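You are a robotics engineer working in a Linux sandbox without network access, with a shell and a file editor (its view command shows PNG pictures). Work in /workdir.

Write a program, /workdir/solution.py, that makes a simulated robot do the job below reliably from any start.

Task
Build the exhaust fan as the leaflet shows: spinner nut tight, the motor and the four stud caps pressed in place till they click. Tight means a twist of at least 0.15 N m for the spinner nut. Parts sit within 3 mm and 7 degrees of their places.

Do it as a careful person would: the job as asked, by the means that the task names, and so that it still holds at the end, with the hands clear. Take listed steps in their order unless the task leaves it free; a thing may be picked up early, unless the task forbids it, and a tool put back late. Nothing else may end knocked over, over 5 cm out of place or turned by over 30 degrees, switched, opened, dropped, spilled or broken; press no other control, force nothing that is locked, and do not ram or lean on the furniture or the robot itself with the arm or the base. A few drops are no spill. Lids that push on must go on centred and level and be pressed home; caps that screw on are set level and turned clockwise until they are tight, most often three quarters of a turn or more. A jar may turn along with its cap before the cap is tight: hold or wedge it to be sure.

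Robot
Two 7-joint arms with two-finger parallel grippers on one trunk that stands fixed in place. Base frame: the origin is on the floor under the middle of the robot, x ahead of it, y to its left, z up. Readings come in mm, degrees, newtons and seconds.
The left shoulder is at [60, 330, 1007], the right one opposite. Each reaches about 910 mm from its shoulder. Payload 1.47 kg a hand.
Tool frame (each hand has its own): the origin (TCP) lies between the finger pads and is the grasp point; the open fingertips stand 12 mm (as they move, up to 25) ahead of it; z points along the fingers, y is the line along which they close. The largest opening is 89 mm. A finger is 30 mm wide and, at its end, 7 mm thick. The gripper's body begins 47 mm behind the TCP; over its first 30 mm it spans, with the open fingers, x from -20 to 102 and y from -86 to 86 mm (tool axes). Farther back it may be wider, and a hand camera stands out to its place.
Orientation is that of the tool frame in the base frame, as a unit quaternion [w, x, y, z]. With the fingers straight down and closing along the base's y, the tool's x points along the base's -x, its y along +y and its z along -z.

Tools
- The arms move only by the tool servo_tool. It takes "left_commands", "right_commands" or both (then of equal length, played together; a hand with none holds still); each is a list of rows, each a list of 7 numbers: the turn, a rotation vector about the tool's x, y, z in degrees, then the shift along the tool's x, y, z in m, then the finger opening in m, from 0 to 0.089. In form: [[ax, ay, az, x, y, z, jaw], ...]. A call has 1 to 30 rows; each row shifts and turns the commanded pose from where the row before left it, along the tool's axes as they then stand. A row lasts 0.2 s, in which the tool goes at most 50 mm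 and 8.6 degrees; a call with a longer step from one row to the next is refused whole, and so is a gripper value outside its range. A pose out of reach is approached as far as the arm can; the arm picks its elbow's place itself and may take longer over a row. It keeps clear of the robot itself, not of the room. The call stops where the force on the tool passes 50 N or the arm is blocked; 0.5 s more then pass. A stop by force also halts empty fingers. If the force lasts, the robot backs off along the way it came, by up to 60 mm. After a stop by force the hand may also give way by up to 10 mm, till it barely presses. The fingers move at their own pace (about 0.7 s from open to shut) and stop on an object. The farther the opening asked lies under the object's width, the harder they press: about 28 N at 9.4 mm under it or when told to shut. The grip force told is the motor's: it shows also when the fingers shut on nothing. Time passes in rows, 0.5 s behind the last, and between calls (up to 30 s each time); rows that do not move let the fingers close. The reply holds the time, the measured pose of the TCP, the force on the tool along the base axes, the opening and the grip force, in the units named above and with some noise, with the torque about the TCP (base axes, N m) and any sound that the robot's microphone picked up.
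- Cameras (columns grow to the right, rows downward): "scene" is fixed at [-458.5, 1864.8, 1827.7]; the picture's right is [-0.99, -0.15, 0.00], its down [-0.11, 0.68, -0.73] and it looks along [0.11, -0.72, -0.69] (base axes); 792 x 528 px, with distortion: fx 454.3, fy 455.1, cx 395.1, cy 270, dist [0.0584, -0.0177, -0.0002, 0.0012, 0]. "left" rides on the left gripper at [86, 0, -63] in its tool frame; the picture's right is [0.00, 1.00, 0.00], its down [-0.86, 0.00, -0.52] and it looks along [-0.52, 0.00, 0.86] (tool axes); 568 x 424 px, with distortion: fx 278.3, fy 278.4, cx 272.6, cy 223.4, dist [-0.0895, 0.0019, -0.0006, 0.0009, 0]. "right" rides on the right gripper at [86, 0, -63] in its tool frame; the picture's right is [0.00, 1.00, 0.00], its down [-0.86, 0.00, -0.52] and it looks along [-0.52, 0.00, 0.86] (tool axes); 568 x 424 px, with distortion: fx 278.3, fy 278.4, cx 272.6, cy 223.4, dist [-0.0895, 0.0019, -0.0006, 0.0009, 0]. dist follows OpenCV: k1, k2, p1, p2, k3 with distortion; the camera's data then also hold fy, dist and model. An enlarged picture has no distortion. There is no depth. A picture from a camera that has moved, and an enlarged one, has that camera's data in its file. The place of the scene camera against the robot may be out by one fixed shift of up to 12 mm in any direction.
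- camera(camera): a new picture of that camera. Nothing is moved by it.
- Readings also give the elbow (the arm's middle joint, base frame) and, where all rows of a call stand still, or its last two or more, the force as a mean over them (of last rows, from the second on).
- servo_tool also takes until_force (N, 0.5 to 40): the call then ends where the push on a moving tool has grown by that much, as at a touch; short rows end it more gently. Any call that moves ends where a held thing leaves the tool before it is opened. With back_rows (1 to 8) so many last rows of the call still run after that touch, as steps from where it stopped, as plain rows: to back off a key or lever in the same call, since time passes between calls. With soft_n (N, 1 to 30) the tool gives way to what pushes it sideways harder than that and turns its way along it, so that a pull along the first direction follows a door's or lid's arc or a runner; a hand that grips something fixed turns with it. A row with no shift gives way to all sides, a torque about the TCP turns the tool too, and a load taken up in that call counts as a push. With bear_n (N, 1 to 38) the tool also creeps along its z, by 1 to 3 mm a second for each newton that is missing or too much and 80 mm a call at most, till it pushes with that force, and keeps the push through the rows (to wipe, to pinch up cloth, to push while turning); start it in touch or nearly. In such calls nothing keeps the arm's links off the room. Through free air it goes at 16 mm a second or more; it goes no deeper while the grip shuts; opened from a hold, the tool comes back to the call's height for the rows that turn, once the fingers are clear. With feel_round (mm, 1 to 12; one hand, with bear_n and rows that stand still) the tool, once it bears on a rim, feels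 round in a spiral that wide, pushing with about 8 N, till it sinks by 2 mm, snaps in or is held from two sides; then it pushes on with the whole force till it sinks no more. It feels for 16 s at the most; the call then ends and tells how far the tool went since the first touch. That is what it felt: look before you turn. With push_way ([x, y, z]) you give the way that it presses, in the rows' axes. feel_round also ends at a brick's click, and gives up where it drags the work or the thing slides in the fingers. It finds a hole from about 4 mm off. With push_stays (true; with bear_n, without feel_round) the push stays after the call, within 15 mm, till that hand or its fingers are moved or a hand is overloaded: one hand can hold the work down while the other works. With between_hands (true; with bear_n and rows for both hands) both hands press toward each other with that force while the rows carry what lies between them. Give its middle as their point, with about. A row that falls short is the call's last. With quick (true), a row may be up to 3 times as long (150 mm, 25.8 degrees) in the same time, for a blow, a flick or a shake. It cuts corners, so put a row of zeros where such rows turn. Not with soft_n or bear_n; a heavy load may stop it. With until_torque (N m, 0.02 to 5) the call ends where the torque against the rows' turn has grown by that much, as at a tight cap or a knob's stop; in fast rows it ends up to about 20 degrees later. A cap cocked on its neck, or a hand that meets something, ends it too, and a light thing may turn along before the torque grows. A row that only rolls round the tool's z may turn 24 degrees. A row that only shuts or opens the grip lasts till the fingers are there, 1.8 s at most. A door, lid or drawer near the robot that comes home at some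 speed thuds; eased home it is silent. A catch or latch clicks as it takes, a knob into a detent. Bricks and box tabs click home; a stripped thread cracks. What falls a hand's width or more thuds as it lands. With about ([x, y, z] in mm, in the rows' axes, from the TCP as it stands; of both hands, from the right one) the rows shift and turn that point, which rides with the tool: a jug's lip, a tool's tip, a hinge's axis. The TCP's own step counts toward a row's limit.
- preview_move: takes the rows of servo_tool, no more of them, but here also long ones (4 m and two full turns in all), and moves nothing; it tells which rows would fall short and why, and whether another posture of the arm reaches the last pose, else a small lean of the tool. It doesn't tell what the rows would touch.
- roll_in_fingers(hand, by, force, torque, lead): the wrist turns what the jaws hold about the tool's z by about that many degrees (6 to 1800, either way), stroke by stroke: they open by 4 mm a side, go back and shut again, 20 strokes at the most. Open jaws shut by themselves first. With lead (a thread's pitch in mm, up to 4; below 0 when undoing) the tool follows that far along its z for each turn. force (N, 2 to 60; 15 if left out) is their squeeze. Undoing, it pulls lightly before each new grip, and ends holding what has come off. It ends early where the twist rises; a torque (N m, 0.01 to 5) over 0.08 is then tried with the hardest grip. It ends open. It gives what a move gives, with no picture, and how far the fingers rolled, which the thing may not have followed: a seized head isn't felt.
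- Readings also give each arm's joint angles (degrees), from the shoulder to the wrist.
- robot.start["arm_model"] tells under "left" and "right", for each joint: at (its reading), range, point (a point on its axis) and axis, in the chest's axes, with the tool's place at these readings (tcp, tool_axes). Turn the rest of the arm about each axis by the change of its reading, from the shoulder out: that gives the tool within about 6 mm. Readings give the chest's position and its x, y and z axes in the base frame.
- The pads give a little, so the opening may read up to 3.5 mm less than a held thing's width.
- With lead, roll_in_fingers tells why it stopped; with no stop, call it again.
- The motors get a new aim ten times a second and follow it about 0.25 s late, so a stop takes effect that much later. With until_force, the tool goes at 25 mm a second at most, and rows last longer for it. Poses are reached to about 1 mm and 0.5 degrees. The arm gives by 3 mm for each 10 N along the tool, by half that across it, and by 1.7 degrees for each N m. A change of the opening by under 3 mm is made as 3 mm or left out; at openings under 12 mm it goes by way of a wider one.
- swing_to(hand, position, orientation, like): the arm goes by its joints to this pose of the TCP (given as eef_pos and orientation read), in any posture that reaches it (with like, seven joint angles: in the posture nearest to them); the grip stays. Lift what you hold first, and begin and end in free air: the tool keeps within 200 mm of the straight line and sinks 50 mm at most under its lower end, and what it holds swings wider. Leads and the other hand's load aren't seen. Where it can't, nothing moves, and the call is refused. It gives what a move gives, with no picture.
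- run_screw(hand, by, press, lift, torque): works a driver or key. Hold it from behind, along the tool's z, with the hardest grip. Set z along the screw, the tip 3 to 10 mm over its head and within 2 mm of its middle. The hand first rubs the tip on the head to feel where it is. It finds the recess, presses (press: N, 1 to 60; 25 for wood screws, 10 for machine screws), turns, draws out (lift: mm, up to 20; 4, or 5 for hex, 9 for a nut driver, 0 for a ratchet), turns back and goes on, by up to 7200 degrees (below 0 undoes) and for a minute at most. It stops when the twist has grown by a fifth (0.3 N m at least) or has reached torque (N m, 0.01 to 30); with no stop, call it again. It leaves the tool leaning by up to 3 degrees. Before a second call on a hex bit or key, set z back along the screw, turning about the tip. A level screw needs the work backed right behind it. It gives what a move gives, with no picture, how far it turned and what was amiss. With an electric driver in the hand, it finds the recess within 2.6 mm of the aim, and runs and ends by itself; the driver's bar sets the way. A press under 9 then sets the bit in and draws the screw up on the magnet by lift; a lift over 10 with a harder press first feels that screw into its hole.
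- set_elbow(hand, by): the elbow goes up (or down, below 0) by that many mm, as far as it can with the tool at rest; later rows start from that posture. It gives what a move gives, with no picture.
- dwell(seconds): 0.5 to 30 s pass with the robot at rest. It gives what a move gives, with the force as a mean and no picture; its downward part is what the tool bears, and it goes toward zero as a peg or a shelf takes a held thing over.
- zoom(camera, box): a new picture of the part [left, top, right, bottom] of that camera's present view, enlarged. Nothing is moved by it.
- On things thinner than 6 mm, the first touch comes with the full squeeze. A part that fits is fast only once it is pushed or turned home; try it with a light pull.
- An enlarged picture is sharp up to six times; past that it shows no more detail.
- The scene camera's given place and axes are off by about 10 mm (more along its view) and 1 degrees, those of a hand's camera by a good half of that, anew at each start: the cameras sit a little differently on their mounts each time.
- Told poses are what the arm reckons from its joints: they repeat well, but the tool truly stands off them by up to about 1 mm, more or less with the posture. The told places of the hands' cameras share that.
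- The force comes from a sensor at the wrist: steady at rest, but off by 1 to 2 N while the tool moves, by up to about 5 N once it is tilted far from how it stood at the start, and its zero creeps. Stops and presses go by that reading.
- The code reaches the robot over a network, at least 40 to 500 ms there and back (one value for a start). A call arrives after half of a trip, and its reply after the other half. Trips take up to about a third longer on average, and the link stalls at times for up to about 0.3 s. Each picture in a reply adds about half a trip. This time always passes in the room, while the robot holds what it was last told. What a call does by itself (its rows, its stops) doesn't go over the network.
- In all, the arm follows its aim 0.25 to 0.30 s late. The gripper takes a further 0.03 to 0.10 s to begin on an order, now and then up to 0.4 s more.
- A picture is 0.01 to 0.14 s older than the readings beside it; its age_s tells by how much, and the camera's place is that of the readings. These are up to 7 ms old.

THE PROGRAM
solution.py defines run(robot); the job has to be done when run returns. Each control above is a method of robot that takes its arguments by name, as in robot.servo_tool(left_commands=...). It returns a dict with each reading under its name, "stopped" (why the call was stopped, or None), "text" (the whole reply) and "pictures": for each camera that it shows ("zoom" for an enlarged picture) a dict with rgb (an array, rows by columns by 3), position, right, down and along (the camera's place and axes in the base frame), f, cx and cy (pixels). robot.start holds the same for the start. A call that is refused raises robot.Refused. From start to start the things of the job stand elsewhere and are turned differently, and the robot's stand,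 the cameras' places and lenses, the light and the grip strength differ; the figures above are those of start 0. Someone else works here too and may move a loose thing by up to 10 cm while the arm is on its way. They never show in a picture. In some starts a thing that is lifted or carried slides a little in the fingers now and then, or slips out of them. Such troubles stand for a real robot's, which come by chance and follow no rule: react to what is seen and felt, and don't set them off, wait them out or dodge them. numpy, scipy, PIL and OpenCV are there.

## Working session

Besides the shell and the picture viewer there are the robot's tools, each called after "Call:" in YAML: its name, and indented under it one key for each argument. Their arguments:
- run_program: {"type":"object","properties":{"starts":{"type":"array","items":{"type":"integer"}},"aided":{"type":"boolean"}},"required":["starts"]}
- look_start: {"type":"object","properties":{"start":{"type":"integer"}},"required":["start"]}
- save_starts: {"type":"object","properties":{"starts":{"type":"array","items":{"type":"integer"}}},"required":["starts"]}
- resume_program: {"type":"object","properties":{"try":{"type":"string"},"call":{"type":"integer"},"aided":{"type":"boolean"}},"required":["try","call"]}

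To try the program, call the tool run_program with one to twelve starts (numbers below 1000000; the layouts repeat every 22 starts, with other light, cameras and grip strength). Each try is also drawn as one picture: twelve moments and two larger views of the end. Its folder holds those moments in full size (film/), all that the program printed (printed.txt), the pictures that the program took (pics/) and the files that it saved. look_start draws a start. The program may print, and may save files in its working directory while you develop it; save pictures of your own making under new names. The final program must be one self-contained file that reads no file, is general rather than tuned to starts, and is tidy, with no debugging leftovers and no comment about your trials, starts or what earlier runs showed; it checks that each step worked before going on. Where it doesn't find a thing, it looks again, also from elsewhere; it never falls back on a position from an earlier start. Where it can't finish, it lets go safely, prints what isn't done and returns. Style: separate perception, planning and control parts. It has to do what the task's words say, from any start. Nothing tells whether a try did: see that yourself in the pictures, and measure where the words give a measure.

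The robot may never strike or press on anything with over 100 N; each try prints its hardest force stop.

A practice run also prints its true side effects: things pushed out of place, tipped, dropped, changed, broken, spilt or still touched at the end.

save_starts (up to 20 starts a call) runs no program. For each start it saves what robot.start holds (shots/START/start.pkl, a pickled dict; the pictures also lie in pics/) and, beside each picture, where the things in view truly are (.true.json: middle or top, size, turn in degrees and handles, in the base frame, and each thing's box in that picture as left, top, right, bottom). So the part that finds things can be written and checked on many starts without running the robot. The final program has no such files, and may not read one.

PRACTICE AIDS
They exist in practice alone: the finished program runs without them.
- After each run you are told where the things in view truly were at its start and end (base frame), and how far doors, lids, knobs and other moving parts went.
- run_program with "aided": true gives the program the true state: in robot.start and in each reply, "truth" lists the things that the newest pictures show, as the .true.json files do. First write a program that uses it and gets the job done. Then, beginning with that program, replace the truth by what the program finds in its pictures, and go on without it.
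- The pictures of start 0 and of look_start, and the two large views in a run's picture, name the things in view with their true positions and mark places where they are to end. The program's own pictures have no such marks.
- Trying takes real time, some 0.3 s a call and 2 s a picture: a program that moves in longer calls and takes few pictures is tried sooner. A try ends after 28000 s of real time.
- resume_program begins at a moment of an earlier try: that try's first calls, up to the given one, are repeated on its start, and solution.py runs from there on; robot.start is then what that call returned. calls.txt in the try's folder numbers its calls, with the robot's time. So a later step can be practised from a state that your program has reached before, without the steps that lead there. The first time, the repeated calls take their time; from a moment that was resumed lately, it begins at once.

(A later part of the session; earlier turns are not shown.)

```bash
cd /workdir; ls; ls runs | tail -5; wc -l src/*.py; cat dev/hook.py
```

```text
dev
pics
runs
shots
solution.py
src
start0
summ.py
020_start0
021_start0
022_start0
023_start0
024_start1
   21 src/00_head.py
   74 src/10_geometry.py
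   26 src/15_robot.py
  106 src/20_shapes.py
  154 src/25_parts.py
  316 src/30_fit.py
  181 src/35_scene.py
   91 src/40_survey.py
  219 src/50_plan.py
  172 src/60_control.py
  384 src/70_job.py
 1744 total
"""dev: logging hooks round the real code"""
import lib
from lib import *
np.set_printoptions(suppress=True,linewidth=200)
LOG=open('log.txt','w'); N=[0]; CALLS=[0]
def log(*a): print(*a,file=LOG,flush=True)
class Tap:
    def __init__(s,robot,first=0):
        s._r=robot; s.start=robot.start; s.Refused=robot.Refused; s.log=[('start',{},dict(robot.start))]; CALLS[0]=first
    def __getattr__(s,name):
        f=getattr(s._r,name)
        def call(**kw):
            r=f(**kw); CALLS[0]+=1
            s.log.append((name,kw,{k:v for k,v in r.items() if name=='zoom' or k!='pictures'}))
            if name!='zoom':
                sd=kw.get('hand') or ('left' if 'left_commands' in kw else 'right'); rows=kw.get(sd+'_commands',[])
                T=pose(r[sd+'_eef_pos'],axes=Rotation.from_quat(np.roll(r[sd+'_orientation'],-1)).as_matrix())
                extra=[l for l in r['text'].split('\n') if l.strip() and not l.startswith(('left_','right_','clock','chest','left j','right j'))]
                log(f"{CALLS[0]:4d} {r['clock']:6.1f} {sd[0]} {name[:5]}{len(rows):2d}",{k:v for k,v in kw.items() if 'comm' not in k and k!='hand'} or '',r[sd+'_eef_pos'],'h%.1f t%.1f'%(heading_of(T),180-lean_of(T)),'F',r[sd+'_wrist_force'],'M',r[sd+'_moment'],'g',r[sd+'_finger_gap'],' | '.join(dict.fromkeys(extra))[:300])
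            return r
        return call
    def save(s): pickle.dump(s.log,open('rec.pkl','wb'))
NAMES={id(k.shape):k.name.split()[-1] for k in (FRAME,MOTOR,HUB,VANE,NUT,GUARD,CAP)}
def keep(v,bodies,hiding=(),label=''):
    Image.fromarray(overlay(v,bodies,hiding,k=1,label=f'{CALLS[0]} {label} '+' '.join('%.2f'%b.support for b in bodies))).save(f'o{CALLS[0]:04d}_{N[0]:03d}_{label}.jpg',quality=88); N[0]+=1
_register,_refine=lib.register,lib.refine; DEPTH=[0]
def report(view,body,hiding,who):
    n=NAMES.get(id(body.shape),'?')
    log(f'       SEE {who} {n} {body.support:.2f}',body.pose[:3,3].round(2).tolist(),'yaw %.1f lean %.1f'%(yaw_of(body.pose),lean_of(body.pose)),'d',departure(body.pose,body.prior).round(1).tolist()); keep(view,[body],hiding,who+'_'+n)
def register(view,body,radius,variants=(np.eye(4),),hiding=()):
    DEPTH[0]+=1; r=_register(view,body,radius,variants,hiding); DEPTH[0]-=1
    report(view,r,hiding,sys._getframe(1).f_code.co_name.replace('sight_','')); return r
_identify=lib.identify
def identify(view,pixel,kinds,scene):
    t=time.time(); p=_identify(view,pixel,kinds,scene)
    if p: b=Body(p.shape,p.pose,(.1,.1,.1,.1,.1,.1)); _refine([(view,[b],[])],(2.5,)); report(view,b,[],'identify')
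    else: log('       SEE identify nothing',[k.name for k in kinds],view.on_level(pixel,750).round(0)); keep(view,[],label='nothing')
    return p
lib.register,lib.identify=register,identify
KINDS={'exhaust fan frame':FRAME,'blade hub':HUB,'orange fan vane':VANE,'wire guard':GUARD,'square motor':MOTOR,'spinner nut':NUT,'stud cap':CAP}
def truth_scene(scene,start):
    T=list({(t['name'],*t['centre']):t for f in glob.glob(f'/workdir/shots/{start}/pics/*.true.json') for t in json.load(open(f))['things']}.values()); scene.table=740.; rims=[]
    for t in T:
        P=pose([*t['centre'][:2],744],t['yaw'])
        if t['name'] in KINDS:
            k=KINDS[t['name']]
            if k is VANE: P=P@pose([-24,0,0])
            if k is FRAME: P[2,3]=740
            scene.parts.append(Part(k,P))
        else:
            if 'tray' in t['name']: scene.chart.trays.append(np.float32(carry(P,oblong(t['size'][0]/2-2,t['size'][1]/2-2,0))[:,:2]))
    C=scene.chart.CELLS; scene.chart.bare[:]=(cKDTree(scene.obstacles()[:,:2]).query(C)[0]>4)&(C[...,0]>484)&np.array([[scene.chart.floor_at(c)==0 for c in r] for r in C])
def checkpoint(B,name):
    h=B.left; h.play([h.row()]); K=list(KINDS.values())
    d=dict(call=CALLS[0],hands=[(vars(h.mount),h.offset,h.opening,h.aim) for h in B.hands.values()],table=B.scene.table,chart=vars(B.scene.chart),
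           parts=[(K.index(p.kind),p.local,None if p.host is None else B.scene.parts.index(p.host),None if p.socket is None else SOCKETS.index(p.socket),(p.checked,p.fast,p.efforts,p.faulty)) for p in B.scene.parts],
           start={k:B.left.robot.start[k] for k in ('pictures','arm_model')})
    pickle.dump(d,open(f'cp_{CALLS[0]}.pkl','wb')); log('CHECKPOINT',name,CALLS[0])
def restore(robot,path):
    d=pickle.load(open(path,'rb')); robot.start.update(d['start']); tap=Tap(robot,d['call']); B=Builder(tap); K=list(KINDS.values())
    for h,(m,o,op,sa) in zip(B.hands.values(),d['hands']): vars(h.mount).update(m); h.offset,h.opening,h.aim=o,op,sa
    B.scene.table=d['table']; vars(B.scene.chart).update(d['chart']); B.scene.parts=[Part(K[p[0]],p[1]) for p in d['parts']]
    for p,(_,_,h,s,f) in zip(B.scene.parts,d['parts']):
        if h is not None: p.host=B.scene.parts[h]
        if s is not None: p.socket=SOCKETS[s]
        p.checked,p.fast,p.efforts,p.faulty=f
    return B
def _wrap(name,before=None,after=None):
    f=getattr(Builder,name)
    def g(self,*a):
        if before: before(self,*a)
        try: r=f(self,*a)
        except Setback as e: log('SETBACK in',name,e); raise
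        if after: after(self,r,*a)
        return r
    setattr(Builder,name,g)
def _cp(B,socket):
    p=B.scene.occupant(socket)
    if not(p and p.checked): checkpoint(B,socket.name)
_wrap('complete',_cp); _wrap('survey',lambda B:checkpoint(B,'survey'),lambda B,r:log('SURVEYED table %.1f missing'%B.scene.table,[k.name for k in B.scene.missing()],'trays',len(B.scene.chart.trays)))
_wrap('inspect',None,lambda B,r,p:log('INSPECTED',p.kind.name,r if r is None else round(r,1)))
_wrap('pick',lambda B,h,p,t:log('PICK',h.side,p.kind.name,p.position.round(0),'lean %.0f cost %.1f tilt %.0f'%(lean_of(p.pose),t.cost,180-lean_of(t.hold)),t.grip.floor,t.grip.centre))
def main(robot):
    tap=Tap(robot)
    try: lib.run(tap)
    finally: tap.save()
def resume(robot,path,survey=False):
    B=restore(robot,path); B.prepare=lambda h:None; real=B.survey
    if not survey: B.survey=lambda:setattr(B,'survey',real)
    try: B.build(); B.free_hands(); print('not done:',B.unfinished())
    finally: B.left.robot.save()
def truth(B,names,side='left'):
    r=B.left.robot.zoom(camera=side,box=[0,0,568,424]); B.left.robot.log[-1]=('zoomT',{},r if False else dict(B.left.reply))
    return {t['name']:t for t in r.get('truth',[]) if t['name'] in names}
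def tshow(B,*names):
    T=truth(B,names); log('       TRUE',*[(n.split()[-1],t['centre'],t.get('yaw'),t.get('tilt')) for n,t in T.items()]); return T
```

```bash
cd /workdir; cat src/00_head.py src/10_geometry.py src/15_robot.py src/20_shapes.py src/25_parts.py
```

```text
"""Builds the exhaust fan of the leaflet with a two-armed robot.

The right hand fetches what the left cannot reach; the left hand fits the motor, hub,
five vanes, spinner nut, guard and four caps, in that order. Every pose is measured by
fitting a model of the part to enlarged pictures of the hand cameras, which are first
calibrated on the robot's own fingers.

Units: millimetres, degrees, newtons. Poses are 4 x 4 matrices in the base frame.
"""
from contextlib import suppress
from copy import copy
from dataclasses import dataclass
from functools import cached_property, lru_cache
from itertools import product

import cv2
import numpy as np
from scipy.linalg import block_diag
from scipy.spatial import cKDTree
from scipy.spatial.transform import Rotation


# ======================================================================================
# Geometry
# ======================================================================================

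UP = np.array([0.0, 0.0, 1.0])


def pose(position=(0, 0, 0), yaw=0.0, axes=None):
    matrix = np.eye(4)
    matrix[:3, :3] = rotation(UP * yaw) if axes is None else axes
    matrix[:3, 3] = position
    return matrix


def rotation(vector):
    return Rotation.from_rotvec(vector, degrees=True).as_matrix()


def rotation_vector(matrix):
    return Rotation.from_matrix(matrix[:3, :3]).as_rotvec(degrees=True)


def inverse(matrix):
    return pose(-matrix[:3, :3].T @ matrix[:3, 3], axes=matrix[:3, :3].T)


def carry(matrix, points):
    return np.asarray(points, float) @ matrix[:3, :3].T + matrix[:3, 3]


def shifted(matrix, by):
    return pose(matrix[:3, 3] + by, axes=matrix[:3, :3])


def yaw_of(matrix):
    return np.degrees(np.arctan2(matrix[1, 0] - matrix[0, 1], matrix[0, 0] + matrix[1, 1]))


def level(matrix):
    return pose(matrix[:3, 3], yaw_of(matrix))


def settled(matrix):
    """A pose without the slight lean that comes from measuring."""
    return level(matrix) if lean_of(matrix) < 6 else matrix


def lean_of(matrix):
    return np.degrees(np.arccos(np.clip(matrix[2, 2], -1, 1)))


def wrap(angle, period=360.0):
    return (angle + period / 2) % period - period / 2


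def direction(angle):
    return np.array([np.cos(np.radians(angle)), np.sin(np.radians(angle)), 0.0])


def bearing(vector):
    return np.degrees(np.arctan2(vector[1], vector[0]))


def unit(vectors):
    return vectors / np.maximum(np.linalg.norm(vectors, axis=-1, keepdims=True), 1e-12)


def flat_distance(a, b):
    return float(np.hypot(a[0] - b[0], a[1] - b[1]))


def nearby(points, centre, radius):
    return points[np.hypot(*(points[:, :2] - centre[:2]).T) < radius]


# ======================================================================================
# The robot's build
# ======================================================================================

SHOULDERS = {"left": np.array([60.0, 330.0, 1007.0]), "right": np.array([60.0, -330.0, 1007.0])}
ELBOW_UP = [0, 15, 0, 105, 0, 40, 0]
FULL_OPENING = 89.0
FINGER_HALF_WIDTH = 15.8
CAMERA_PITCH = 31.12
CAMERA_IN_TOOL = pose([86, 0, -63], axes=rotation([0, -CAMERA_PITCH, 0]) @ rotation([0, 0, 90]))


def tip_reach(opening):
    """How far the fingertips stand ahead of the TCP; they swing on 55 mm links."""
    return np.sqrt(55 ** 2 - (opening / 2 - 9) ** 2) - 30


def attitude(heading, tilt=0.0):
    """Tool axes with the camera's side toward `heading` and the fingers tilted that way from straight down."""
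    return rotation(UP * heading) @ rotation([0, -tilt, 0]) @ np.diag([1.0, -1.0, -1.0])


def heading_of(tool):
    return bearing(tool[:3, 1]) + 90

# ======================================================================================
# Perception: shapes
# ======================================================================================

class Loft:
    """A surface through rings of points, each counter-clockwise; it rises outside and sinks inside."""

    def __init__(self, rings, bottom=True, top=True):
        rings = np.asarray(rings, float)
        after = np.roll(rings, -1, axis=1)
        a, b, c, d = rings[:-1], after[:-1], after[1:], rings[1:]
        facing = unit(np.cross(c - a, d - b))
        triangles = [np.stack(t, axis=2).reshape(-1, 3, 3) for t in ((a, b, c), (a, c, d))]
        ends = []
        for ring, following, closed, sign, band in ((rings[0], after[0], bottom, -1, facing[0]),
                                                    (rings[-1], after[-1], top, 1, facing[-1])):
            middle = np.broadcast_to(ring.mean(axis=0), ring.shape)
            normal = sign * unit(np.cross(ring - middle, following - middle).sum(axis=0))
            ends.append(np.broadcast_to(normal, ring.shape) if closed else band)
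            if closed:
                triangles.append(np.stack([middle, ring, following], axis=1))
        bands = np.concatenate([ends[0][None], facing, ends[1][None]])
        self.triangles = np.concatenate(triangles)
        self.edges = np.concatenate([
            np.stack([rings, after, bands[:-1], bands[1:]], axis=2).reshape(-1, 4, 3),
            np.stack([a, d, np.roll(facing, 1, axis=1), facing], axis=2).reshape(-1, 4, 3)])

    def placed(self, matrix):
        self.triangles = carry(matrix, self.triangles)
        self.edges = np.concatenate([carry(matrix, self.edges[:, :2]),
                                     self.edges[:, 2:] @ matrix[:3, :3].T], axis=1)
        return self


class Shape:
    """Triangles that hide things, and points along the edges that can show in a picture.

    `blanks` are rough surfaces that hide and take up room but whose edges are not looked for.
    """

    def __init__(self, lofts, spacing=1.0, blanks=(), dark=False):
        self.dark = dark
        self.triangles = np.concatenate([loft.triangles for loft in (*lofts, *blanks)])
        self.edges = np.concatenate([loft.edges for loft in lofts])
        start, end, first, second = self.edges.transpose(1, 0, 2)
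        length = np.linalg.norm(end - start, axis=1)
        counts = np.diff(np.floor(np.r_[0, np.cumsum(length)] / spacing + 0.5)).astype(int)
        self.edge = np.repeat(np.arange(len(counts)), counts)
        self.share = np.concatenate([(np.arange(n) + 0.5) / n for n in counts if n])
        self.points = (start[self.edge] + (end - start)[self.edge] * self.share[:, None])
        self.tangents = unit(end - start)[self.edge]
        self.faces = first[self.edge], second[self.edge]
        self.sharp = (first * second).sum(axis=1)[self.edge] < np.cos(np.radians(33))
        self.corners = np.unique(self.triangles.reshape(-1, 3).round(1), axis=0)
        self.cloud = self.surface_cloud()

    def surface_cloud(self, spacing=2.5):
        clouds = [self.corners]
        for triangle in self.triangles:
            count = int(np.linalg.norm(triangle - np.roll(triangle, 1, axis=0), axis=1).max() / spacing) + 1
            i, j = np.triu_indices(count + 1)
            clouds.append(np.c_[i, j - i, count - j] / count @ triangle)
        cloud = np.vstack(clouds)
        cloud = cloud[np.argsort(-cloud[:, 2], kind="stable")]
        return cloud[np.unique(np.round(cloud / spacing), axis=0, return_index=True)[1]]

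    def shown(self, eye):
        """Indices of the edge points that lie on an outline or a crease as seen from `eye`."""
        first, second = (((eye - self.points) * normal).sum(axis=1) > 0 for normal in self.faces)
        return np.flatnonzero((first != second) | (self.sharp & first))

    def hides(self, eye, points):
        """Whether the shape stands between `eye` and each of the points."""
        a, b, c = (self.triangles - eye).transpose(1, 0, 2).astype(np.float32)
        sight = (points - eye).astype(np.float32)
        sides = [sight @ np.cross(p, q).T for p, q in ((a, b), (b, c), (c, a))]
        volume = (a * np.cross(b, c)).sum(axis=1)
        sides = [side * np.sign(volume) for side in sides]
        short = 1 - 0.4 / np.linalg.norm(sight, axis=1, keepdims=True)
        inside = (sides[0] > 0) & (sides[1] > 0) & (sides[2] > 0)
        return (inside & (np.abs(volume) < sum(sides) * short)).any(axis=1)


def circle(radius, z, sides=36, turn=0.0):
    angles = np.radians(turn + np.arange(sides) * 360 / sides)
    return np.c_[radius * np.cos(angles), radius * np.sin(angles), np.full(sides, z)]


def oblong(half_x, half_y, z, corner=0.0):
    signs = ((1, 1), (-1, 1), (-1, -1), (1, -1))
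    if not corner:
        return np.array([[sx * half_x, sy * half_y, z] for sx, sy in signs])
    return np.array([[sx * (half_x - corner), sy * (half_y - corner), z] + corner * direction(90 * i + step)
                     for i, (sx, sy) in enumerate(signs) for step in (0, 22.5, 45, 67.5, 90)])


def turned(profile, sides=36, turn=0.0, **ends):
    """A body of revolution from (radius, height) pairs."""
    return Loft([circle(radius, z, sides, turn) for radius, z in profile], **ends)


def boxed(profile, corner=0.0, **ends):
    """A square-cut body from (half length, half width, height) triples."""
    return Loft([oblong(x, y, z, corner) for x, y, z in profile], **ends)



def finger_shape():
    """One finger, with its origin in the middle of the gripping face's tip."""
    upright = pose(axes=rotation([-90, 0, 0]))

    def slab(half_width, corner, tip, length, inner, outer):
        faces = [(half_width, length / 2, inner), (half_width, length / 2, outer)]
        return boxed(faces, corner).placed(pose([0, 0, tip - length / 2]) @ upright)

    return Shape([slab(14.6, 2.9, -1.05, 37.3, 0, 2), slab(15.8, 3.2, -0.2, 39.4, 2, 6.9),
                  slab(7.8, 5.0, -8.35, 45, 6.9, 13.85)], 0.7, dark=True,
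                 blanks=[slab(15, 0, -39, 60, 3, 26), slab(12, 0, -50, 50, 26, 45)])


RING_RADIUS = 78.7


def frame_shape():
    open_ends = dict(bottom=False, top=False)
    lofts = [boxed([(96, 96, 1), (98, 98, 1), (98, 98, 26), (81, 81, 26)], 10, **open_ends),
             turned([(79.5, 43.75), (77.2, 43.75), (77.2, 0.5)], 48, **open_ends),
             boxed([(29.95, 29.95, 4), (29.95, 29.95, 12), (27.8, 27.8, 12), (26.3, 26.3, 10.3), (26.3, 26.3, 4)],
                   bottom=False)]
    for turn in (0, 90, 180, 270):
        lofts.append(turned([(3, 26), (3, 36.6), (0.8, 39)], 16).placed(pose(yaw=turn) @ pose([77, 77, 0])))
        lofts.append(boxed([(24, 7.95, 0.5), (24, 7.95, 3.55)]).placed(pose(yaw=turn) @ pose([54, 0, 0])))
    return Shape(lofts, 1.5, blanks=[turned([(80.2, 26), (80.2, 43.6), (79.5, 43.6)], 24, **open_ends)])


def motor_shape():
    return Shape([boxed([(26, 26, 0), (26, 26, 18.5), (24.5, 24.5, 20)]),
                  turned([(22, 20), (22, 22.5), (20.5, 24)]), turned([(6, 24), (6, 25)], 16),
                  turned([(2.95, 25), (2.95, 55), (2, 56)], 16)], 0.8)


def hub_shape():
    tabs = [boxed([(4, 1.72, 4), (4, 1.72, 15.15), (2.93, 0.63, 16.3)]).placed(pose(yaw=turn) @ pose([20, 0, 0]))
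            for turn in range(0, 360, 72)]
    return Shape([turned([(28, 0.6), (28, 4)], 48),
                  turned([(8, 4), (8, 22), (3.25, 22), (3.25, 4)], 24, top=False), *tabs], 0.6)


def vane_shape():
    high = np.array([(7, 5, 13.8), (13.75, 7.9, 15.45), (25.65, 17.85, 17.85), (39.9, 25, 18),
                     (48.15, 23, 17.25), (52.15, 15.05, 14.7), (54, 7.1, 12.2)])
    low = high * [1, -1, -1] + UP * 19.8
    return Shape([boxed([(4.17, 1.89, 0), (7.5, 5.3, 0), (7.5, 5.3, 18), (4.17, 1.89, 18), (4.17, 1.89, 0)],
                        bottom=False, top=False),
                  Loft([[a, b, b - UP * 1.75, a - UP * 1.75] for a, b in zip(high, low)], bottom=False)], 0.6)


def nut_shape():
    return Shape([turned([(24, 0.1), (24, 3.55)], 48), turned([(13.65, 3.55), (13.65, 15.9), (11.6, 18)])],
                 0.7, dark=True)


def knob_lofts():
    return [turned([(19, 47), (19, 49)]), turned([(14, 49), (14, 61.8), (12, 64)])]


def guard_shape():
    lofts = knob_lofts()
    for turn in (45, 135, 225, 315):
        lofts.append(boxed([(17.15, 8.4, 0), (17.15, 8.4, 0.8)], 4.7).placed(pose(yaw=turn) @ pose([100.9, 0, 0])))
        lofts.append(turned([(3.62, 0.82), (3.6, 0.82), (3.6, 0.81)], 20, bottom=False, top=False)
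                     .placed(pose(yaw=turn) @ pose([108.9, 0, 0])))
    return Shape(lofts, 0.8, blanks=[turned([(86, 0), (86, 24), (81.5, 46.5), (19, 46.5)], 24, bottom=False)])


def cap_shape():
    return Shape([turned([(8, 0), (8, 13), (6, 15)])], 0.4, dark=True)


@dataclass(frozen=True)
class Grip:
    """A way to hold a part, in the part's frame."""

    width: float
    floor: float                # the height of the fingers' lowest point
    turns: tuple = (0,)         # headings of the tool
    centre: float = 0.0         # where the fingertips stand along the part's x
    steepest: int = 40          # the most that the fingers may be tilted
    flaw: float = 0.0           # how much less sure it is than the part's best grip


@dataclass(frozen=True, eq=False)
class Kind:
    name: str
    shape: Shape
    colour: tuple
    symmetry: int               # the turn after which it looks the same; 0 if it is round
    grips: tuple = ()
    fallen: tuple = ()          # rotation vectors from upright to the other ways it can lie
    rest: tuple = (np.eye(4),)  # how it settles on bare table, from upright

    @property
    def height(self):
        return self.shape.corners[:, 2].max()

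    @property
    def alike(self):
        """Turns about its axis that change nothing."""
        return [pose(yaw=turn) for turn in range(0, 360, self.symmetry or 15)]


# Colours are ranges of warmth against the table's.
BLUE, GREY, CREAM, WOOD, ORANGE = (-1.3, -0.67), (-0.67, -0.36), (-0.4, -0.15), (-0.17, 0.2), (0.25, 3.0)

FINGER = finger_shape()
KNOB = Shape(knob_lofts())
FRAME = Kind("frame", frame_shape(), CREAM, 90)
MOTOR = Kind("motor", motor_shape(), GREY, 90, (Grip(52, 3), Grip(52, 8, flaw=0.5)), ((90, 0, 0), (122, 0, 0)))
HUB = Kind("hub", hub_shape(), GREY, 72,
           (Grip(44.4, 5.5, (90, 270), 1.8, 10), Grip(46.7, 5.5, (0, 180), 5.8, flaw=0.7)),
           ((180, 0, 0), (-89, 124, 0), (104, 35, 0)))
VANE = Kind("vane", vane_shape(), ORANGE, 360,
            tuple(Grip(10.6, floor, (0, 180), centre, flaw=floor / 8 - (centre + 9.5) / 3)
                  for floor in (3, 11) for centre in (-9.5, -13, -16.5)),
            ((-17.7, 11.5, 0), (83, -35, 0)),
            (pose([7.5, 5.3, 0], axes=rotation([-17.7, 11.5, 0])) @ pose([-7.5, -5.3, 0]),))
NUT = Kind("spinner nut", nut_shape(), GREY, 0, (Grip(27, 5),), ((180, 0, 0), (134, 0, 0)))
GUARD = Kind("guard", guard_shape(), ORANGE, 90, (Grip(28, 50.5, (-30, -15, 0, 15, 30), steepest=30),))
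CAP = Kind("stud cap", cap_shape(), GREY, 0,
           tuple(Grip(16, 2.5, centre=centre, flaw=centre / 20) for centre in (0, 5, 9)), ((180, 0, 0), (90, 0, 0)))


@dataclass(frozen=True, eq=False)
class Socket:
    """Where a part goes on its host; heights count from the part's final place."""

    name: str
    kind: Kind
    host: Kind
    place: np.ndarray
    entry: float                # where the part first meets its host
    caught: float               # under which it can no longer miss its way
    release: float              # where the fingers let go
    steepest: int               # the most that the fingers may be tilted there
    thumb: Grip = None          # where the fingertips press the part home
    fastening: str = None       # "click" or "screw"


SOCKETS = [
    Socket("motor", MOTOR, FRAME, pose(UP * 4), 8, 5, 1.2, 10, Grip(16, 24, steepest=10), "click"),
    Socket("hub", HUB, MOTOR, pose(UP * 25), 31, 24, 0, 10, Grip(9, 22, steepest=0)),
    *(Socket(f"vane {k + 1}", VANE, HUB, pose(yaw=72 * k) @ pose([20, 0, 4]), 12.3, 10, 7, 0,
             Grip(0, 18, (0, 180), 4, 0)) for k in range(5)),
    Socket("spinner nut", NUT, HUB, pose(UP * 21), 10, 8, 3, 0, fastening="screw"),
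    Socket("guard", GUARD, FRAME, pose(UP * 26), 18, 8, 0, 30, Grip(0, 64, steepest=20)),
    *(Socket(f"stud cap {k + 1}", CAP, FRAME, pose(yaw=90 * k) @ pose([77, 77, 27.5]), 11.5, 10, 7, 40,
             Grip(0, 15, steepest=35), "click") for k in range(4)),
]
```

```bash
cd /workdir; cat src/30_fit.py src/35_scene.py
```

```text
# ======================================================================================
# Perception: fitting shapes to pictures
# ======================================================================================

EDGE_FLOOR = 3.0
TRUSTED_POINTS = 60
SWELL = 0.06
FINE_REACHES, WIDE_REACHES = (8, 5, 3, 2.5), (14, 10, 7, 5, 3, 2.5)
MOUNT_SLACK = np.array([8, 8, 8, 0.7, 0.7, 0.7])


class View:
    """An undistorted picture of a hand camera."""

    BINS = 8

    def __init__(self, picture, mount, gap):
        self.rgb = picture["rgb"]
        self.f = picture["f"]
        self.centre = np.array([picture["cx"], picture["cy"]])
        axes = Rotation.from_matrix(np.c_[picture["right"], picture["down"], picture["along"]])
        self.told = pose(picture["position"], axes=axes.as_matrix())
        self.mount = mount
        self.tool = self.told @ inverse(CAMERA_IN_TOOL)
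        self.fingers = [Body(FINGER, self.tool @ pose(yaw=side) @ pose([0, gap / 2, tip_reach(gap)]))
                        for side in (0, 180)]
        self.size = np.array(self.rgb.shape[1::-1])
        self.image = cv2.GaussianBlur(np.float32(self.rgb), (0, 0), 0.8)
        self._maps = {}

    @property
    def camera(self):
        return self.told @ self.mount.error

    def project(self, points):
        local = carry(inverse(self.camera), points)
        return self.f * local[..., :2] / np.maximum(local[..., 2:], 1.0) + self.centre

    def sight(self, pixels):
        slopes = (np.asarray(pixels, float) - self.centre) / self.f
        return np.concatenate([slopes, np.ones(slopes.shape[:-1] + (1,))], axis=-1) @ self.camera[:3, :3].T

    def on_level(self, pixels, z):
        """Where the sight lines through pixels meet the level z."""
        eye, sight = self.camera[:3, 3], self.sight(pixels)
        return eye + sight * (z - eye[2]) / np.minimum(sight[..., 2:], -1e-3)

    def scale_at(self, point):
        """Pixels per millimetre at a point."""
        return self.f / max(carry(inverse(self.camera), point)[2], 1.0)

    def inside(self, pixels, margin=3):
        return np.all((pixels >= margin) & (pixels <= self.size - 1 - margin), axis=-1)

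    def may_hide(self, body, points):
        corners = body.corners
        near, far = self.project(corners), self.project(points)
        apart = (near.min(axis=0) > far.max(axis=0)).any() or (near.max(axis=0) < far.min(axis=0)).any()
        return not apart and corners[:, 2].max() > points[:, 2].min()

    def cover(self, bodies):
        """The pixels that bodies take up."""
        mask = np.zeros(self.size[::-1], np.uint8)
        for body in bodies:
            corners = self.project(carry(body.pose, body.shape.triangles))
            for triangle in np.int32(np.clip(corners, -4000, 4000) * 8):
                cv2.fillConvexPoly(mask, triangle, 1, shift=3)
        return mask

    @cached_property
    def warmth(self):
        """The log of red over blue, which shadows hardly change."""
        return np.log((self.image[..., 0] + 4) / (self.image[..., 2] + 4))

    def shows(self, colour):
        """The pixels of a colour, given as a range of warmth against the table's."""
        low, high = np.add(colour, self.mount.wood_warmth)
        return (self.warmth > low) & (self.warmth < high)

    def sample(self, image, pixels):
        u, v = np.clip(np.round(pixels), 0, self.size - 1).astype(int).T
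        return image[v, u]

    def edge_maps(self, shrink):
        """How clearly an edge runs through each pixel, for each direction of its normal."""
        if shrink not in self._maps:
            image = cv2.resize(self.image, None, fx=1 / shrink, fy=1 / shrink, interpolation=cv2.INTER_AREA)
            dx, dy = (cv2.Sobel(image, cv2.CV_32F, *order, scale=1 / 8) for order in ((1, 0), (0, 1)))
            xx, xy, yy = (dx * dx).mean(axis=2), (dx * dy).mean(axis=2), (dy * dy).mean(axis=2)
            strength = np.sqrt(xx + yy)
            floor = max(1.5, 3.0 * float(np.median(strength)))
            clear = strength ** 2 / (strength ** 2 + floor ** 2)
            maps = []
            for angle in np.arange(self.BINS) * 2 * np.pi / self.BINS:
                along = ((xx - yy) * np.cos(angle) + 2 * xy * np.sin(angle)) / (xx + yy + 1e-6)
                agree = clear * np.clip(along, 0, 1) ** 2
                maps.append(cv2.GaussianBlur(np.float32(agree), (0, 0), 0.7))
            self._maps[shrink] = np.array(maps)
        return self._maps[shrink]

    def profiles(self, pixels, normals, reach):
        """The colour change along each normal, at half-pixel steps out to `reach`; it counts more in the dark."""
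        steps = np.arange(-reach - 0.5, reach + 0.6, 0.5)
        tangents = normals @ [[0, 1], [-1, 0]]
        lines = 0
        for side in (-1.5, 0.0, 1.5):
            at = np.float32((pixels + side * tangents)[:, None] + normals[:, None] * steps[:, None])
            lines = lines + cv2.remap(self.image, at[..., 0], at[..., 1], cv2.INTER_LINEAR,
                                      borderMode=cv2.BORDER_REPLICATE) / 3
        gain = np.sqrt(150 / np.clip(lines.mean(axis=(1, 2)) + 10, 30, 150))
        return steps[1:-1], np.sqrt(((lines[:, 2:] - lines[:, :-2]) ** 2).mean(axis=2)) * gain[:, None]


class Mount:
    """How a camera truly sits on its hand, against the place that the robot tells, and its colour cast."""

    def __init__(self):
        self.error = np.eye(4)
        self.wood_warmth = None


class Body:
    """A shape at a pose. `slack` is how far it may be from there: three shifts, then three turns.

    The slack's axes are those of the base, turned about the vertical by `heading`.
    """

    def __init__(self, shape, place, slack=None, heading=0.0):
        self.shape, self.pose, self.prior = shape, place, place
        self.support = 0.0
        self.stiffness = None
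        if slack is not None:
            axes = np.kron(np.eye(2), rotation(UP * heading))
            self.stiffness = axes @ np.diag(np.power(slack, -2.0)) @ axes.T

    @property
    def corners(self):
        return carry(self.pose, self.shape.corners)


class Outline:
    """The edge points of a body that show in a view; of a dark body, a rough outline holds only the silhouette."""

    def __init__(self, view, body, others=(), rough=False):
        self.view, self.body = view, body
        place, eye = body.pose, view.camera[:3, 3]
        index = body.shape.shown(carry(inverse(place), eye))
        points = carry(place, body.shape.points[index])
        keep = view.inside(view.project(points))
        index, points = index[keep], points[keep]
        for other in {id(b): b for b in (body, *others, *view.fingers)}.values():
            if len(points) and view.may_hide(other, points):
                back = inverse(other.pose)
                keep = ~other.shape.hides(carry(back, eye), carry(back, points))
                index, points = index[keep], points[keep]
        self.index = index
        self.update()
        if rough and body.shape.dark and len(index):
            cover = view.cover([body])
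            sides = [view.sample(cover, self.pixels + reach * self.normals) for reach in (-2.5, 2.5)]
            self.index = index[sides[0] != sides[1]]
            self.update()

    def update(self):
        place, shape = self.body.pose, self.body.shape
        self.points = carry(place, shape.points[self.index])
        self.pixels = self.view.project(self.points)
        run = self.view.project(self.points + 0.1 * shape.tangents[self.index] @ place[:3, :3].T) - self.pixels
        self.normals = unit(run) @ [[0, 1], [-1, 0]]

    def match(self, reach):
        """Offsets along the normals to the nearest clear edges of the picture, with weights."""
        steps, change = self.view.profiles(self.pixels, self.normals, reach)
        middle = change[:, 1:-1]
        peaks = (middle >= change[:, :-2]) & (middle > change[:, 2:])
        clear = middle ** 2 / (middle ** 2 + EDGE_FLOOR ** 2)
        merit = peaks * clear * middle ** 0.25 * np.exp(-2 * (steps[1:-1] / reach) ** 2)
        best, rows = merit.argmax(axis=1), np.arange(len(merit))
        low, top, high = (change[rows, best + k] for k in range(3))
        fine = 0.25 * (high - low) / np.maximum(2 * top - low - high, 1e-6)
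        return steps[best + 1] + np.clip(fine, -0.3, 0.3), (clear * peaks)[rows, best]

    def pull(self):
        """How far each point's pixel goes along its normal for a shift of the point in space."""
        camera = self.view.camera
        local = carry(inverse(camera), self.points)
        slope = np.c_[self.normals, -(self.normals * local[:, :2]).sum(axis=1) / local[:, 2]]
        return (slope * self.view.f / local[:, 2:]) @ camera[:3, :3].T

    def swell(self):
        """How far each pixel goes along its normal when blur and glare make the body look larger."""
        outward = unit(self.pixels - self.pixels.mean(axis=0))
        return (outward * self.normals).sum(axis=1) * SWELL * self.view.scale_at(self.points.mean(axis=0))


def nudged(place, step):
    return pose(place[:3, 3] + step[:3], axes=rotation(step[3:]) @ place[:3, :3])


def departure(place, start):
    return np.r_[place[:3, 3] - start[:3, 3], rotation_vector(place[:3, :3] @ start[:3, :3].T)]


def refine(sights, reaches=FINE_REACHES, mount=None):
    """Moves the bodies with slack (and the camera's mount) till their edges lie on those of the pictures.

    `sights` holds (view, bodies to fit, bodies that may hide them).
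    """
    bodies = list({id(b): b for _, fitted, _ in sights for b in fitted}.values())
    free = [b for b in bodies if b.stiffness is not None]
    column = {id(b): 6 * i for i, b in enumerate(free)}
    stiffness = block_diag(*[b.stiffness for b in free], *([np.diag(MOUNT_SLACK ** -2.0)] if mount else []))
    for reach in reaches:
        outlines = [Outline(view, body, [b for b in (*fitted, *hiding) if b is not body], rough=reach > 3)
                    for view, fitted, hiding in sights for body in fitted]
        outlines = [o for o in outlines if len(o.index) > 5]
        for _ in range(3):
            off = [departure(b.pose, b.prior) for b in free]
            off = np.concatenate(off + ([departure(mount.error, np.eye(4))] if mount else []))
            normal, target = stiffness.copy(), -stiffness @ off
            tally = {id(b): np.zeros(2) for b in bodies}
            for outline in outlines:
                outline.update()
                view, body = outline.view, outline.body
                offsets, clear = outline.match(reach)
                tally[id(body)] += (clear * (np.abs(offsets) < 1.5)).sum(), len(clear)
                weights = clear / (1 + (offsets / (0.3 * reach)) ** 2) ** 2
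                weights *= min(1.0, TRUSTED_POINTS / len(weights))
                pull, rows = outline.pull(), np.zeros((len(offsets), len(off)))
                if id(body) in column:
                    arm, at = outline.points - body.pose[:3, 3], column[id(body)]
                    rows[:, at:at + 6] = np.c_[pull, np.radians(np.cross(arm, pull))]
                if mount:
                    arm, axes = outline.points - view.camera[:3, 3], view.told[:3, :3]
                    rows[:, -6:] = -np.c_[pull @ axes, np.radians(np.cross(arm, pull) @ axes)]
                swell = outline.swell()
                shared = rows.T @ (weights * swell) / (weights @ swell ** 2 + 1)
                normal += rows.T @ (rows * weights[:, None]) - np.outer(shared, rows.T @ (weights * swell))
                target += rows.T @ (weights * offsets) - shared * (weights * swell @ offsets)
            step = np.linalg.solve(normal, target)
            for body in free:
                body.pose = nudged(body.pose, step[column[id(body)]:][:6])
            if mount:
                mount.error = nudged(mount.error, step[-6:])
    for body in bodies:
        found, total = tally[id(body)]
        body.support = found / max(total, 20)


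def best_shift(outlines, radius, shrink):
    """The shift in the picture, within `radius` pixels, that puts outlines on the most edges."""
    span = int(np.ceil(radius / shrink))
    padded = np.pad(outlines[0].view.edge_maps(shrink), ((0, 0), (span, span + 1), (span, span + 1)))
    pixels, normals = np.vstack([o.pixels for o in outlines]), np.vstack([o.normals for o in outlines])
    every = max(1, len(pixels) // 300)
    cells = np.round((pixels[::every] + 0.5) / shrink - 0.5).astype(int)
    bins = np.round(np.arctan2(normals[::every, 1], normals[::every, 0]) / np.pi * View.BINS).astype(int)
    score = np.zeros((2 * span + 1,) * 2, np.float32)
    for (u, v), k in zip(cells, bins % View.BINS):
        score += padded[k, v:v + 2 * span + 1, u:u + 2 * span + 1]
    grid = np.arange(-span, span + 1)
    score *= grid[:, None] ** 2 + grid ** 2 <= span ** 2
    v, u = np.unravel_index(score.argmax(), score.shape)
    return score[v, u] / max(len(cells), 20), np.array([u - span, v - span]) * float(shrink)


def slid(view, place, middle, shift):
    """A pose slid along the level so that its point `middle` moves by `shift` in the picture."""
    return shifted(place, view.on_level(view.project(middle) + shift, middle[2]) - middle)


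def best_match(view, bodies, radius, hiding=(), tries=3, reaches=FINE_REACHES):
    """Slides each body up to `radius` onto the picture's edges, refines the most promising and gives the best."""
    for body in bodies:
        centre = body.corners.mean(axis=0)
        scale = view.scale_at(centre)
        outline = Outline(view, body, hiding, rough=True)
        if len(outline.index) > 15:
            body.support, shift = best_shift([outline], radius * scale, int(np.clip(round(scale / 2), 1, 4)))
            body.pose = slid(view, body.pose, centre, shift)
    promising = sorted(bodies, key=lambda body: -body.support)[:tries]
    for body in promising:
        refine([(view, [body], hiding)], reaches)
    return max(promising, key=lambda body: body.support)


def register(view, body, radius, variants=(np.eye(4),), hiding=()):
    """Fits a body that may lie up to `radius` from its pose, starting from each variant of that pose."""
    centre = body.shape.corners.mean(axis=0)
    guesses = [copy(body) for _ in variants]
    for guess, variant in zip(guesses, variants):
        guess.pose = body.pose @ pose(centre) @ variant @ pose(-centre)
    return best_match(view, guesses, radius, hiding)


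def variations(turns=(0,), lifts=(0,), pitches=(0,), axis=(0, 1, 0)):
    return [pose(UP * lift, axes=rotation(np.multiply(axis, pitch)) @ rotation(UP * turn))
            for turn in turns for lift in lifts for pitch in pitches]


def calibrate(views):
    """Finds the camera's mount from pictures of the fingers; tells whether they then fit."""
    view, mount = views[0], views[0].mount
    guesses = []
    for depth in np.arange(-27, 28, 3):
        mount.error = pose(UP * depth)
        scale = view.scale_at(carry(view.tool, UP * 10))
        score, shift = best_shift([Outline(view, finger, rough=True) for finger in view.fingers], 20 * scale, 2)
        guesses.append((score, pose([*(-shift / scale), depth])))
    results = []
    for _, mount.error in sorted(guesses, key=lambda guess: -guess[0])[:4]:
        refine([(v, v.fingers, []) for v in views], WIDE_REACHES, mount)
        results.append((np.mean([finger.support for v in views for finger in v.fingers]), mount.error))
    support, mount.error = max(results, key=lambda result: result[0])
    return support > 0.5


# ======================================================================================
# Perception: what is known of the scene, and close looks at it
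# ======================================================================================

GOOD_FIT = 0.5
USUAL_TABLE = 740.0         # where the first look expects the table's top, which is then measured


class Setback(Exception):
    """Something is not as expected; the job takes stock and goes on from what it then sees."""


class Chart:
    """Where bare table and trays were seen."""

    STEP = 4.0
    TRAY_FLOOR, TRAY_RIM = 4.0, 14.0
    CELLS = np.stack(np.meshgrid(np.arange(360, 960, STEP), np.arange(-640, 780, STEP), indexing="ij"), axis=-1)

    def __init__(self):
        self.bare, self.blue = np.zeros((2, *self.CELLS.shape[:2]), np.uint8)
        self.trays = []

    def add(self, view, table):
        clear = cv2.dilate(view.cover(view.fingers), np.ones((9, 9))) == 0
        for seen, colour, z in ((self.bare, WOOD, table), (self.blue, BLUE, table + 10)):
            pixels = view.project(np.insert(self.CELLS.reshape(-1, 2), 2, z, axis=1))
            found = view.sample(view.shows(colour) & clear, pixels) & view.inside(pixels)
            seen |= cv2.medianBlur(np.uint8(found).reshape(seen.shape), 3)
        count, labels = cv2.connectedComponents(self.blue)
        patches = [self.CELLS[labels == label] for label in range(1, count)]
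        self.trays = [cv2.boxPoints(cv2.minAreaRect(np.float32(patch))) for patch in patches if len(patch) > 700]

    def rims(self, table):
        sides = [np.linspace(a, b, 110) for tray in self.trays for a, b in zip(tray, np.roll(tray, 1, axis=0))]
        return np.insert(np.vstack([np.zeros((0, 2)), *sides]), 2, table + self.TRAY_RIM, axis=1)

    def floor_at(self, point):
        spot = float(point[0]), float(point[1])
        return self.TRAY_FLOOR * any(cv2.pointPolygonTest(tray, spot, False) > 0 for tray in self.trays)

    def on_table(self, point):
        top = cv2.morphologyEx(self.bare | self.blue, cv2.MORPH_OPEN, np.ones((11, 11)))
        outline = cv2.convexHull(np.float32(self.CELLS[top > 0])) if top.any() else None
        return outline is not None and cv2.pointPolygonTest(outline, (float(point[0]), float(point[1])), False) > 0

    def free_spots(self):
        """Rows of x, y and the radius of bare table around them."""
        room = cv2.distanceTransform(np.pad(self.bare, 1), cv2.DIST_L2, 5)[1:-1, 1:-1] * self.STEP
        return np.c_[self.CELLS[room > 0], room[room > 0]]


class Part:
    """A part that lies loose or, once it has a socket, rides on its host; `local` is its pose there."""

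    def __init__(self, kind, place):
        self.kind, self.shape = kind, kind.shape
        self.host = self.socket = None
        self.local = place
        self.checked = False        # seen in its place
        self.fast = False           # clicked or tight
        self.efforts = 0            # how often it was pressed or turned
        self.faulty = False         # given up on

    @property
    def pose(self):
        return self.local if self.host is None else self.host.pose @ self.local

    @property
    def position(self):
        return self.pose[:3, 3]

    @property
    def corners(self):
        return carry(self.pose, self.shape.corners)

    def come_loose(self, place):
        self.host, self.socket, self.local = None, None, place
        self.checked = self.fast = self.faulty = False
        self.efforts = 0


class Scene:
    def __init__(self):
        self.parts = []
        self.table = USUAL_TABLE
        self.chart = Chart()

    @property
    def frame(self):
        return self.first(FRAME)

    def first(self, kind):
        return next((part for part in self.parts if part.kind is kind), None)

    def occupant(self, socket):
        return next((part for part in self.parts if part.socket is socket), None)

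    def loose(self, kind):
        return [part for part in self.parts if part.kind is kind and part.socket is None]

    def missing(self):
        """The kinds of which not all parts are known."""
        needed = [socket.kind for socket in SOCKETS]
        return [kind for kind in dict.fromkeys(needed)
                if sum(part.kind is kind for part in self.parts) < needed.count(kind)]

    def forget_loose(self):
        self.parts = [part for part in self.parts if part.kind is FRAME or part.socket]
        self.chart = Chart()

    def note(self, part, body):
        """Takes over where a part was seen. The fan moves as a whole, and only the hub turns in it."""
        if body.support < GOOD_FIT:
            raise Setback(f"the {part.kind.name} is not seen where it should be")
        if part.host is None and part.kind is not FRAME:
            part.local = body.pose
            return
        if part.kind in (FRAME, HUB):
            part.local = part.local @ pose(yaw=yaw_of(body.pose) - yaw_of(part.pose))
        self.frame.local = shifted(self.frame.local, (body.pose[:3, 3] - part.position) * [1, 1, 0])

    def others(self, *left_out):
        return [part for part in self.parts if part not in left_out]

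    def obstacles(self, *left_out):
        return np.vstack([self.chart.rims(self.table),
                          *(carry(part.pose, part.shape.cloud) for part in self.others(*left_out))])

    def landing(self, view, pixel, height):
        """Where a point seen at a pixel lies if it is `height` over whatever is under it."""
        obstacles = self.obstacles()
        for z in np.arange(self.table + 90, self.table - 1, -2.0):
            point = view.on_level(pixel, z + height)
            ground = nearby(obstacles, point, 5)[:, 2].max(initial=self.table + self.chart.floor_at(point))
            if z <= ground + 1:
                break
        return view.on_level(pixel, ground + height if z > ground - 3 else z + height)


def sight_frame(hand, frame, hiding):
    body = Body(frame.shape, frame.pose, (8, 8, 3, 0.3, 0.3, 5))
    return register(hand.look(body.corners, 10), body, 8, variations((-4, -2, 0, 2, 4)), hiding)


def sight_standing(hand, part, hiding, radius):
    """Fits a part that stands upright within `radius` of its known pose."""
    body = Body(part.shape, part.pose, (radius, radius, 3, 1.5, 1.5, 8))
    view = hand.look(body.corners, 0.7 * radius)
    turns = (-6, -3, 0, 3, 6) if part.kind.symmetry else (0,)
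    return register(view, body, radius, variations(turns, (-5, -2.5, 0, 2.5, 5)), hiding)


def sight_closely(hand, part, hiding):
    body = Body(part.shape, part.pose, (1.5, 1.5, 0.5, 1, 1, 2))
    return register(hand.look(body.corners, 4), body, 2, hiding=hiding)


def sight_held(hand, part, hold):
    """Fits the part in the fingers, where it may have slid down and tipped."""
    corners = carry(hand.pose @ inverse(hold), part.shape.corners)
    view = hand.look(np.vstack([corners, corners - UP * 8]), 3)
    place = view.tool @ inverse(hold)
    body = Body(part.shape, place, (1.0, 0.5, 4, 1.5, 4, 1.5), heading_of(view.tool))
    return register(view, body, 3, variations(lifts=(-10, -7.5, -5, -2.5, 0), pitches=(-6, 0, 6), axis=hold[:3, 1]))


def fit_host(view, host, hiding):
    """Fits a part of the fan that takes another; the hub may have turned on its shaft."""
    turning = host.kind is HUB
    body = Body(host.shape, host.pose, (3, 3, 0.7, 0.3, 0.3, 10 if turning else 1.5))
    return register(view, body, 5, variations(range(-12, 13, 4) if turning else (0,), (-1.5, 0, 1.5)), hiding)


def fit_seated(view, part, hiding):
    """Fits a part that is somewhere on its way into its socket."""
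    body = Body(part.shape, part.pose, (1, 1, 6, 4, 4, 5))
    lifts, droops = np.arange(0, part.socket.entry, 2.5), (0, 5) if part.kind is VANE else (0,)
    return register(view, body, 2, variations(lifts=lifts, pitches=droops), hiding)
```

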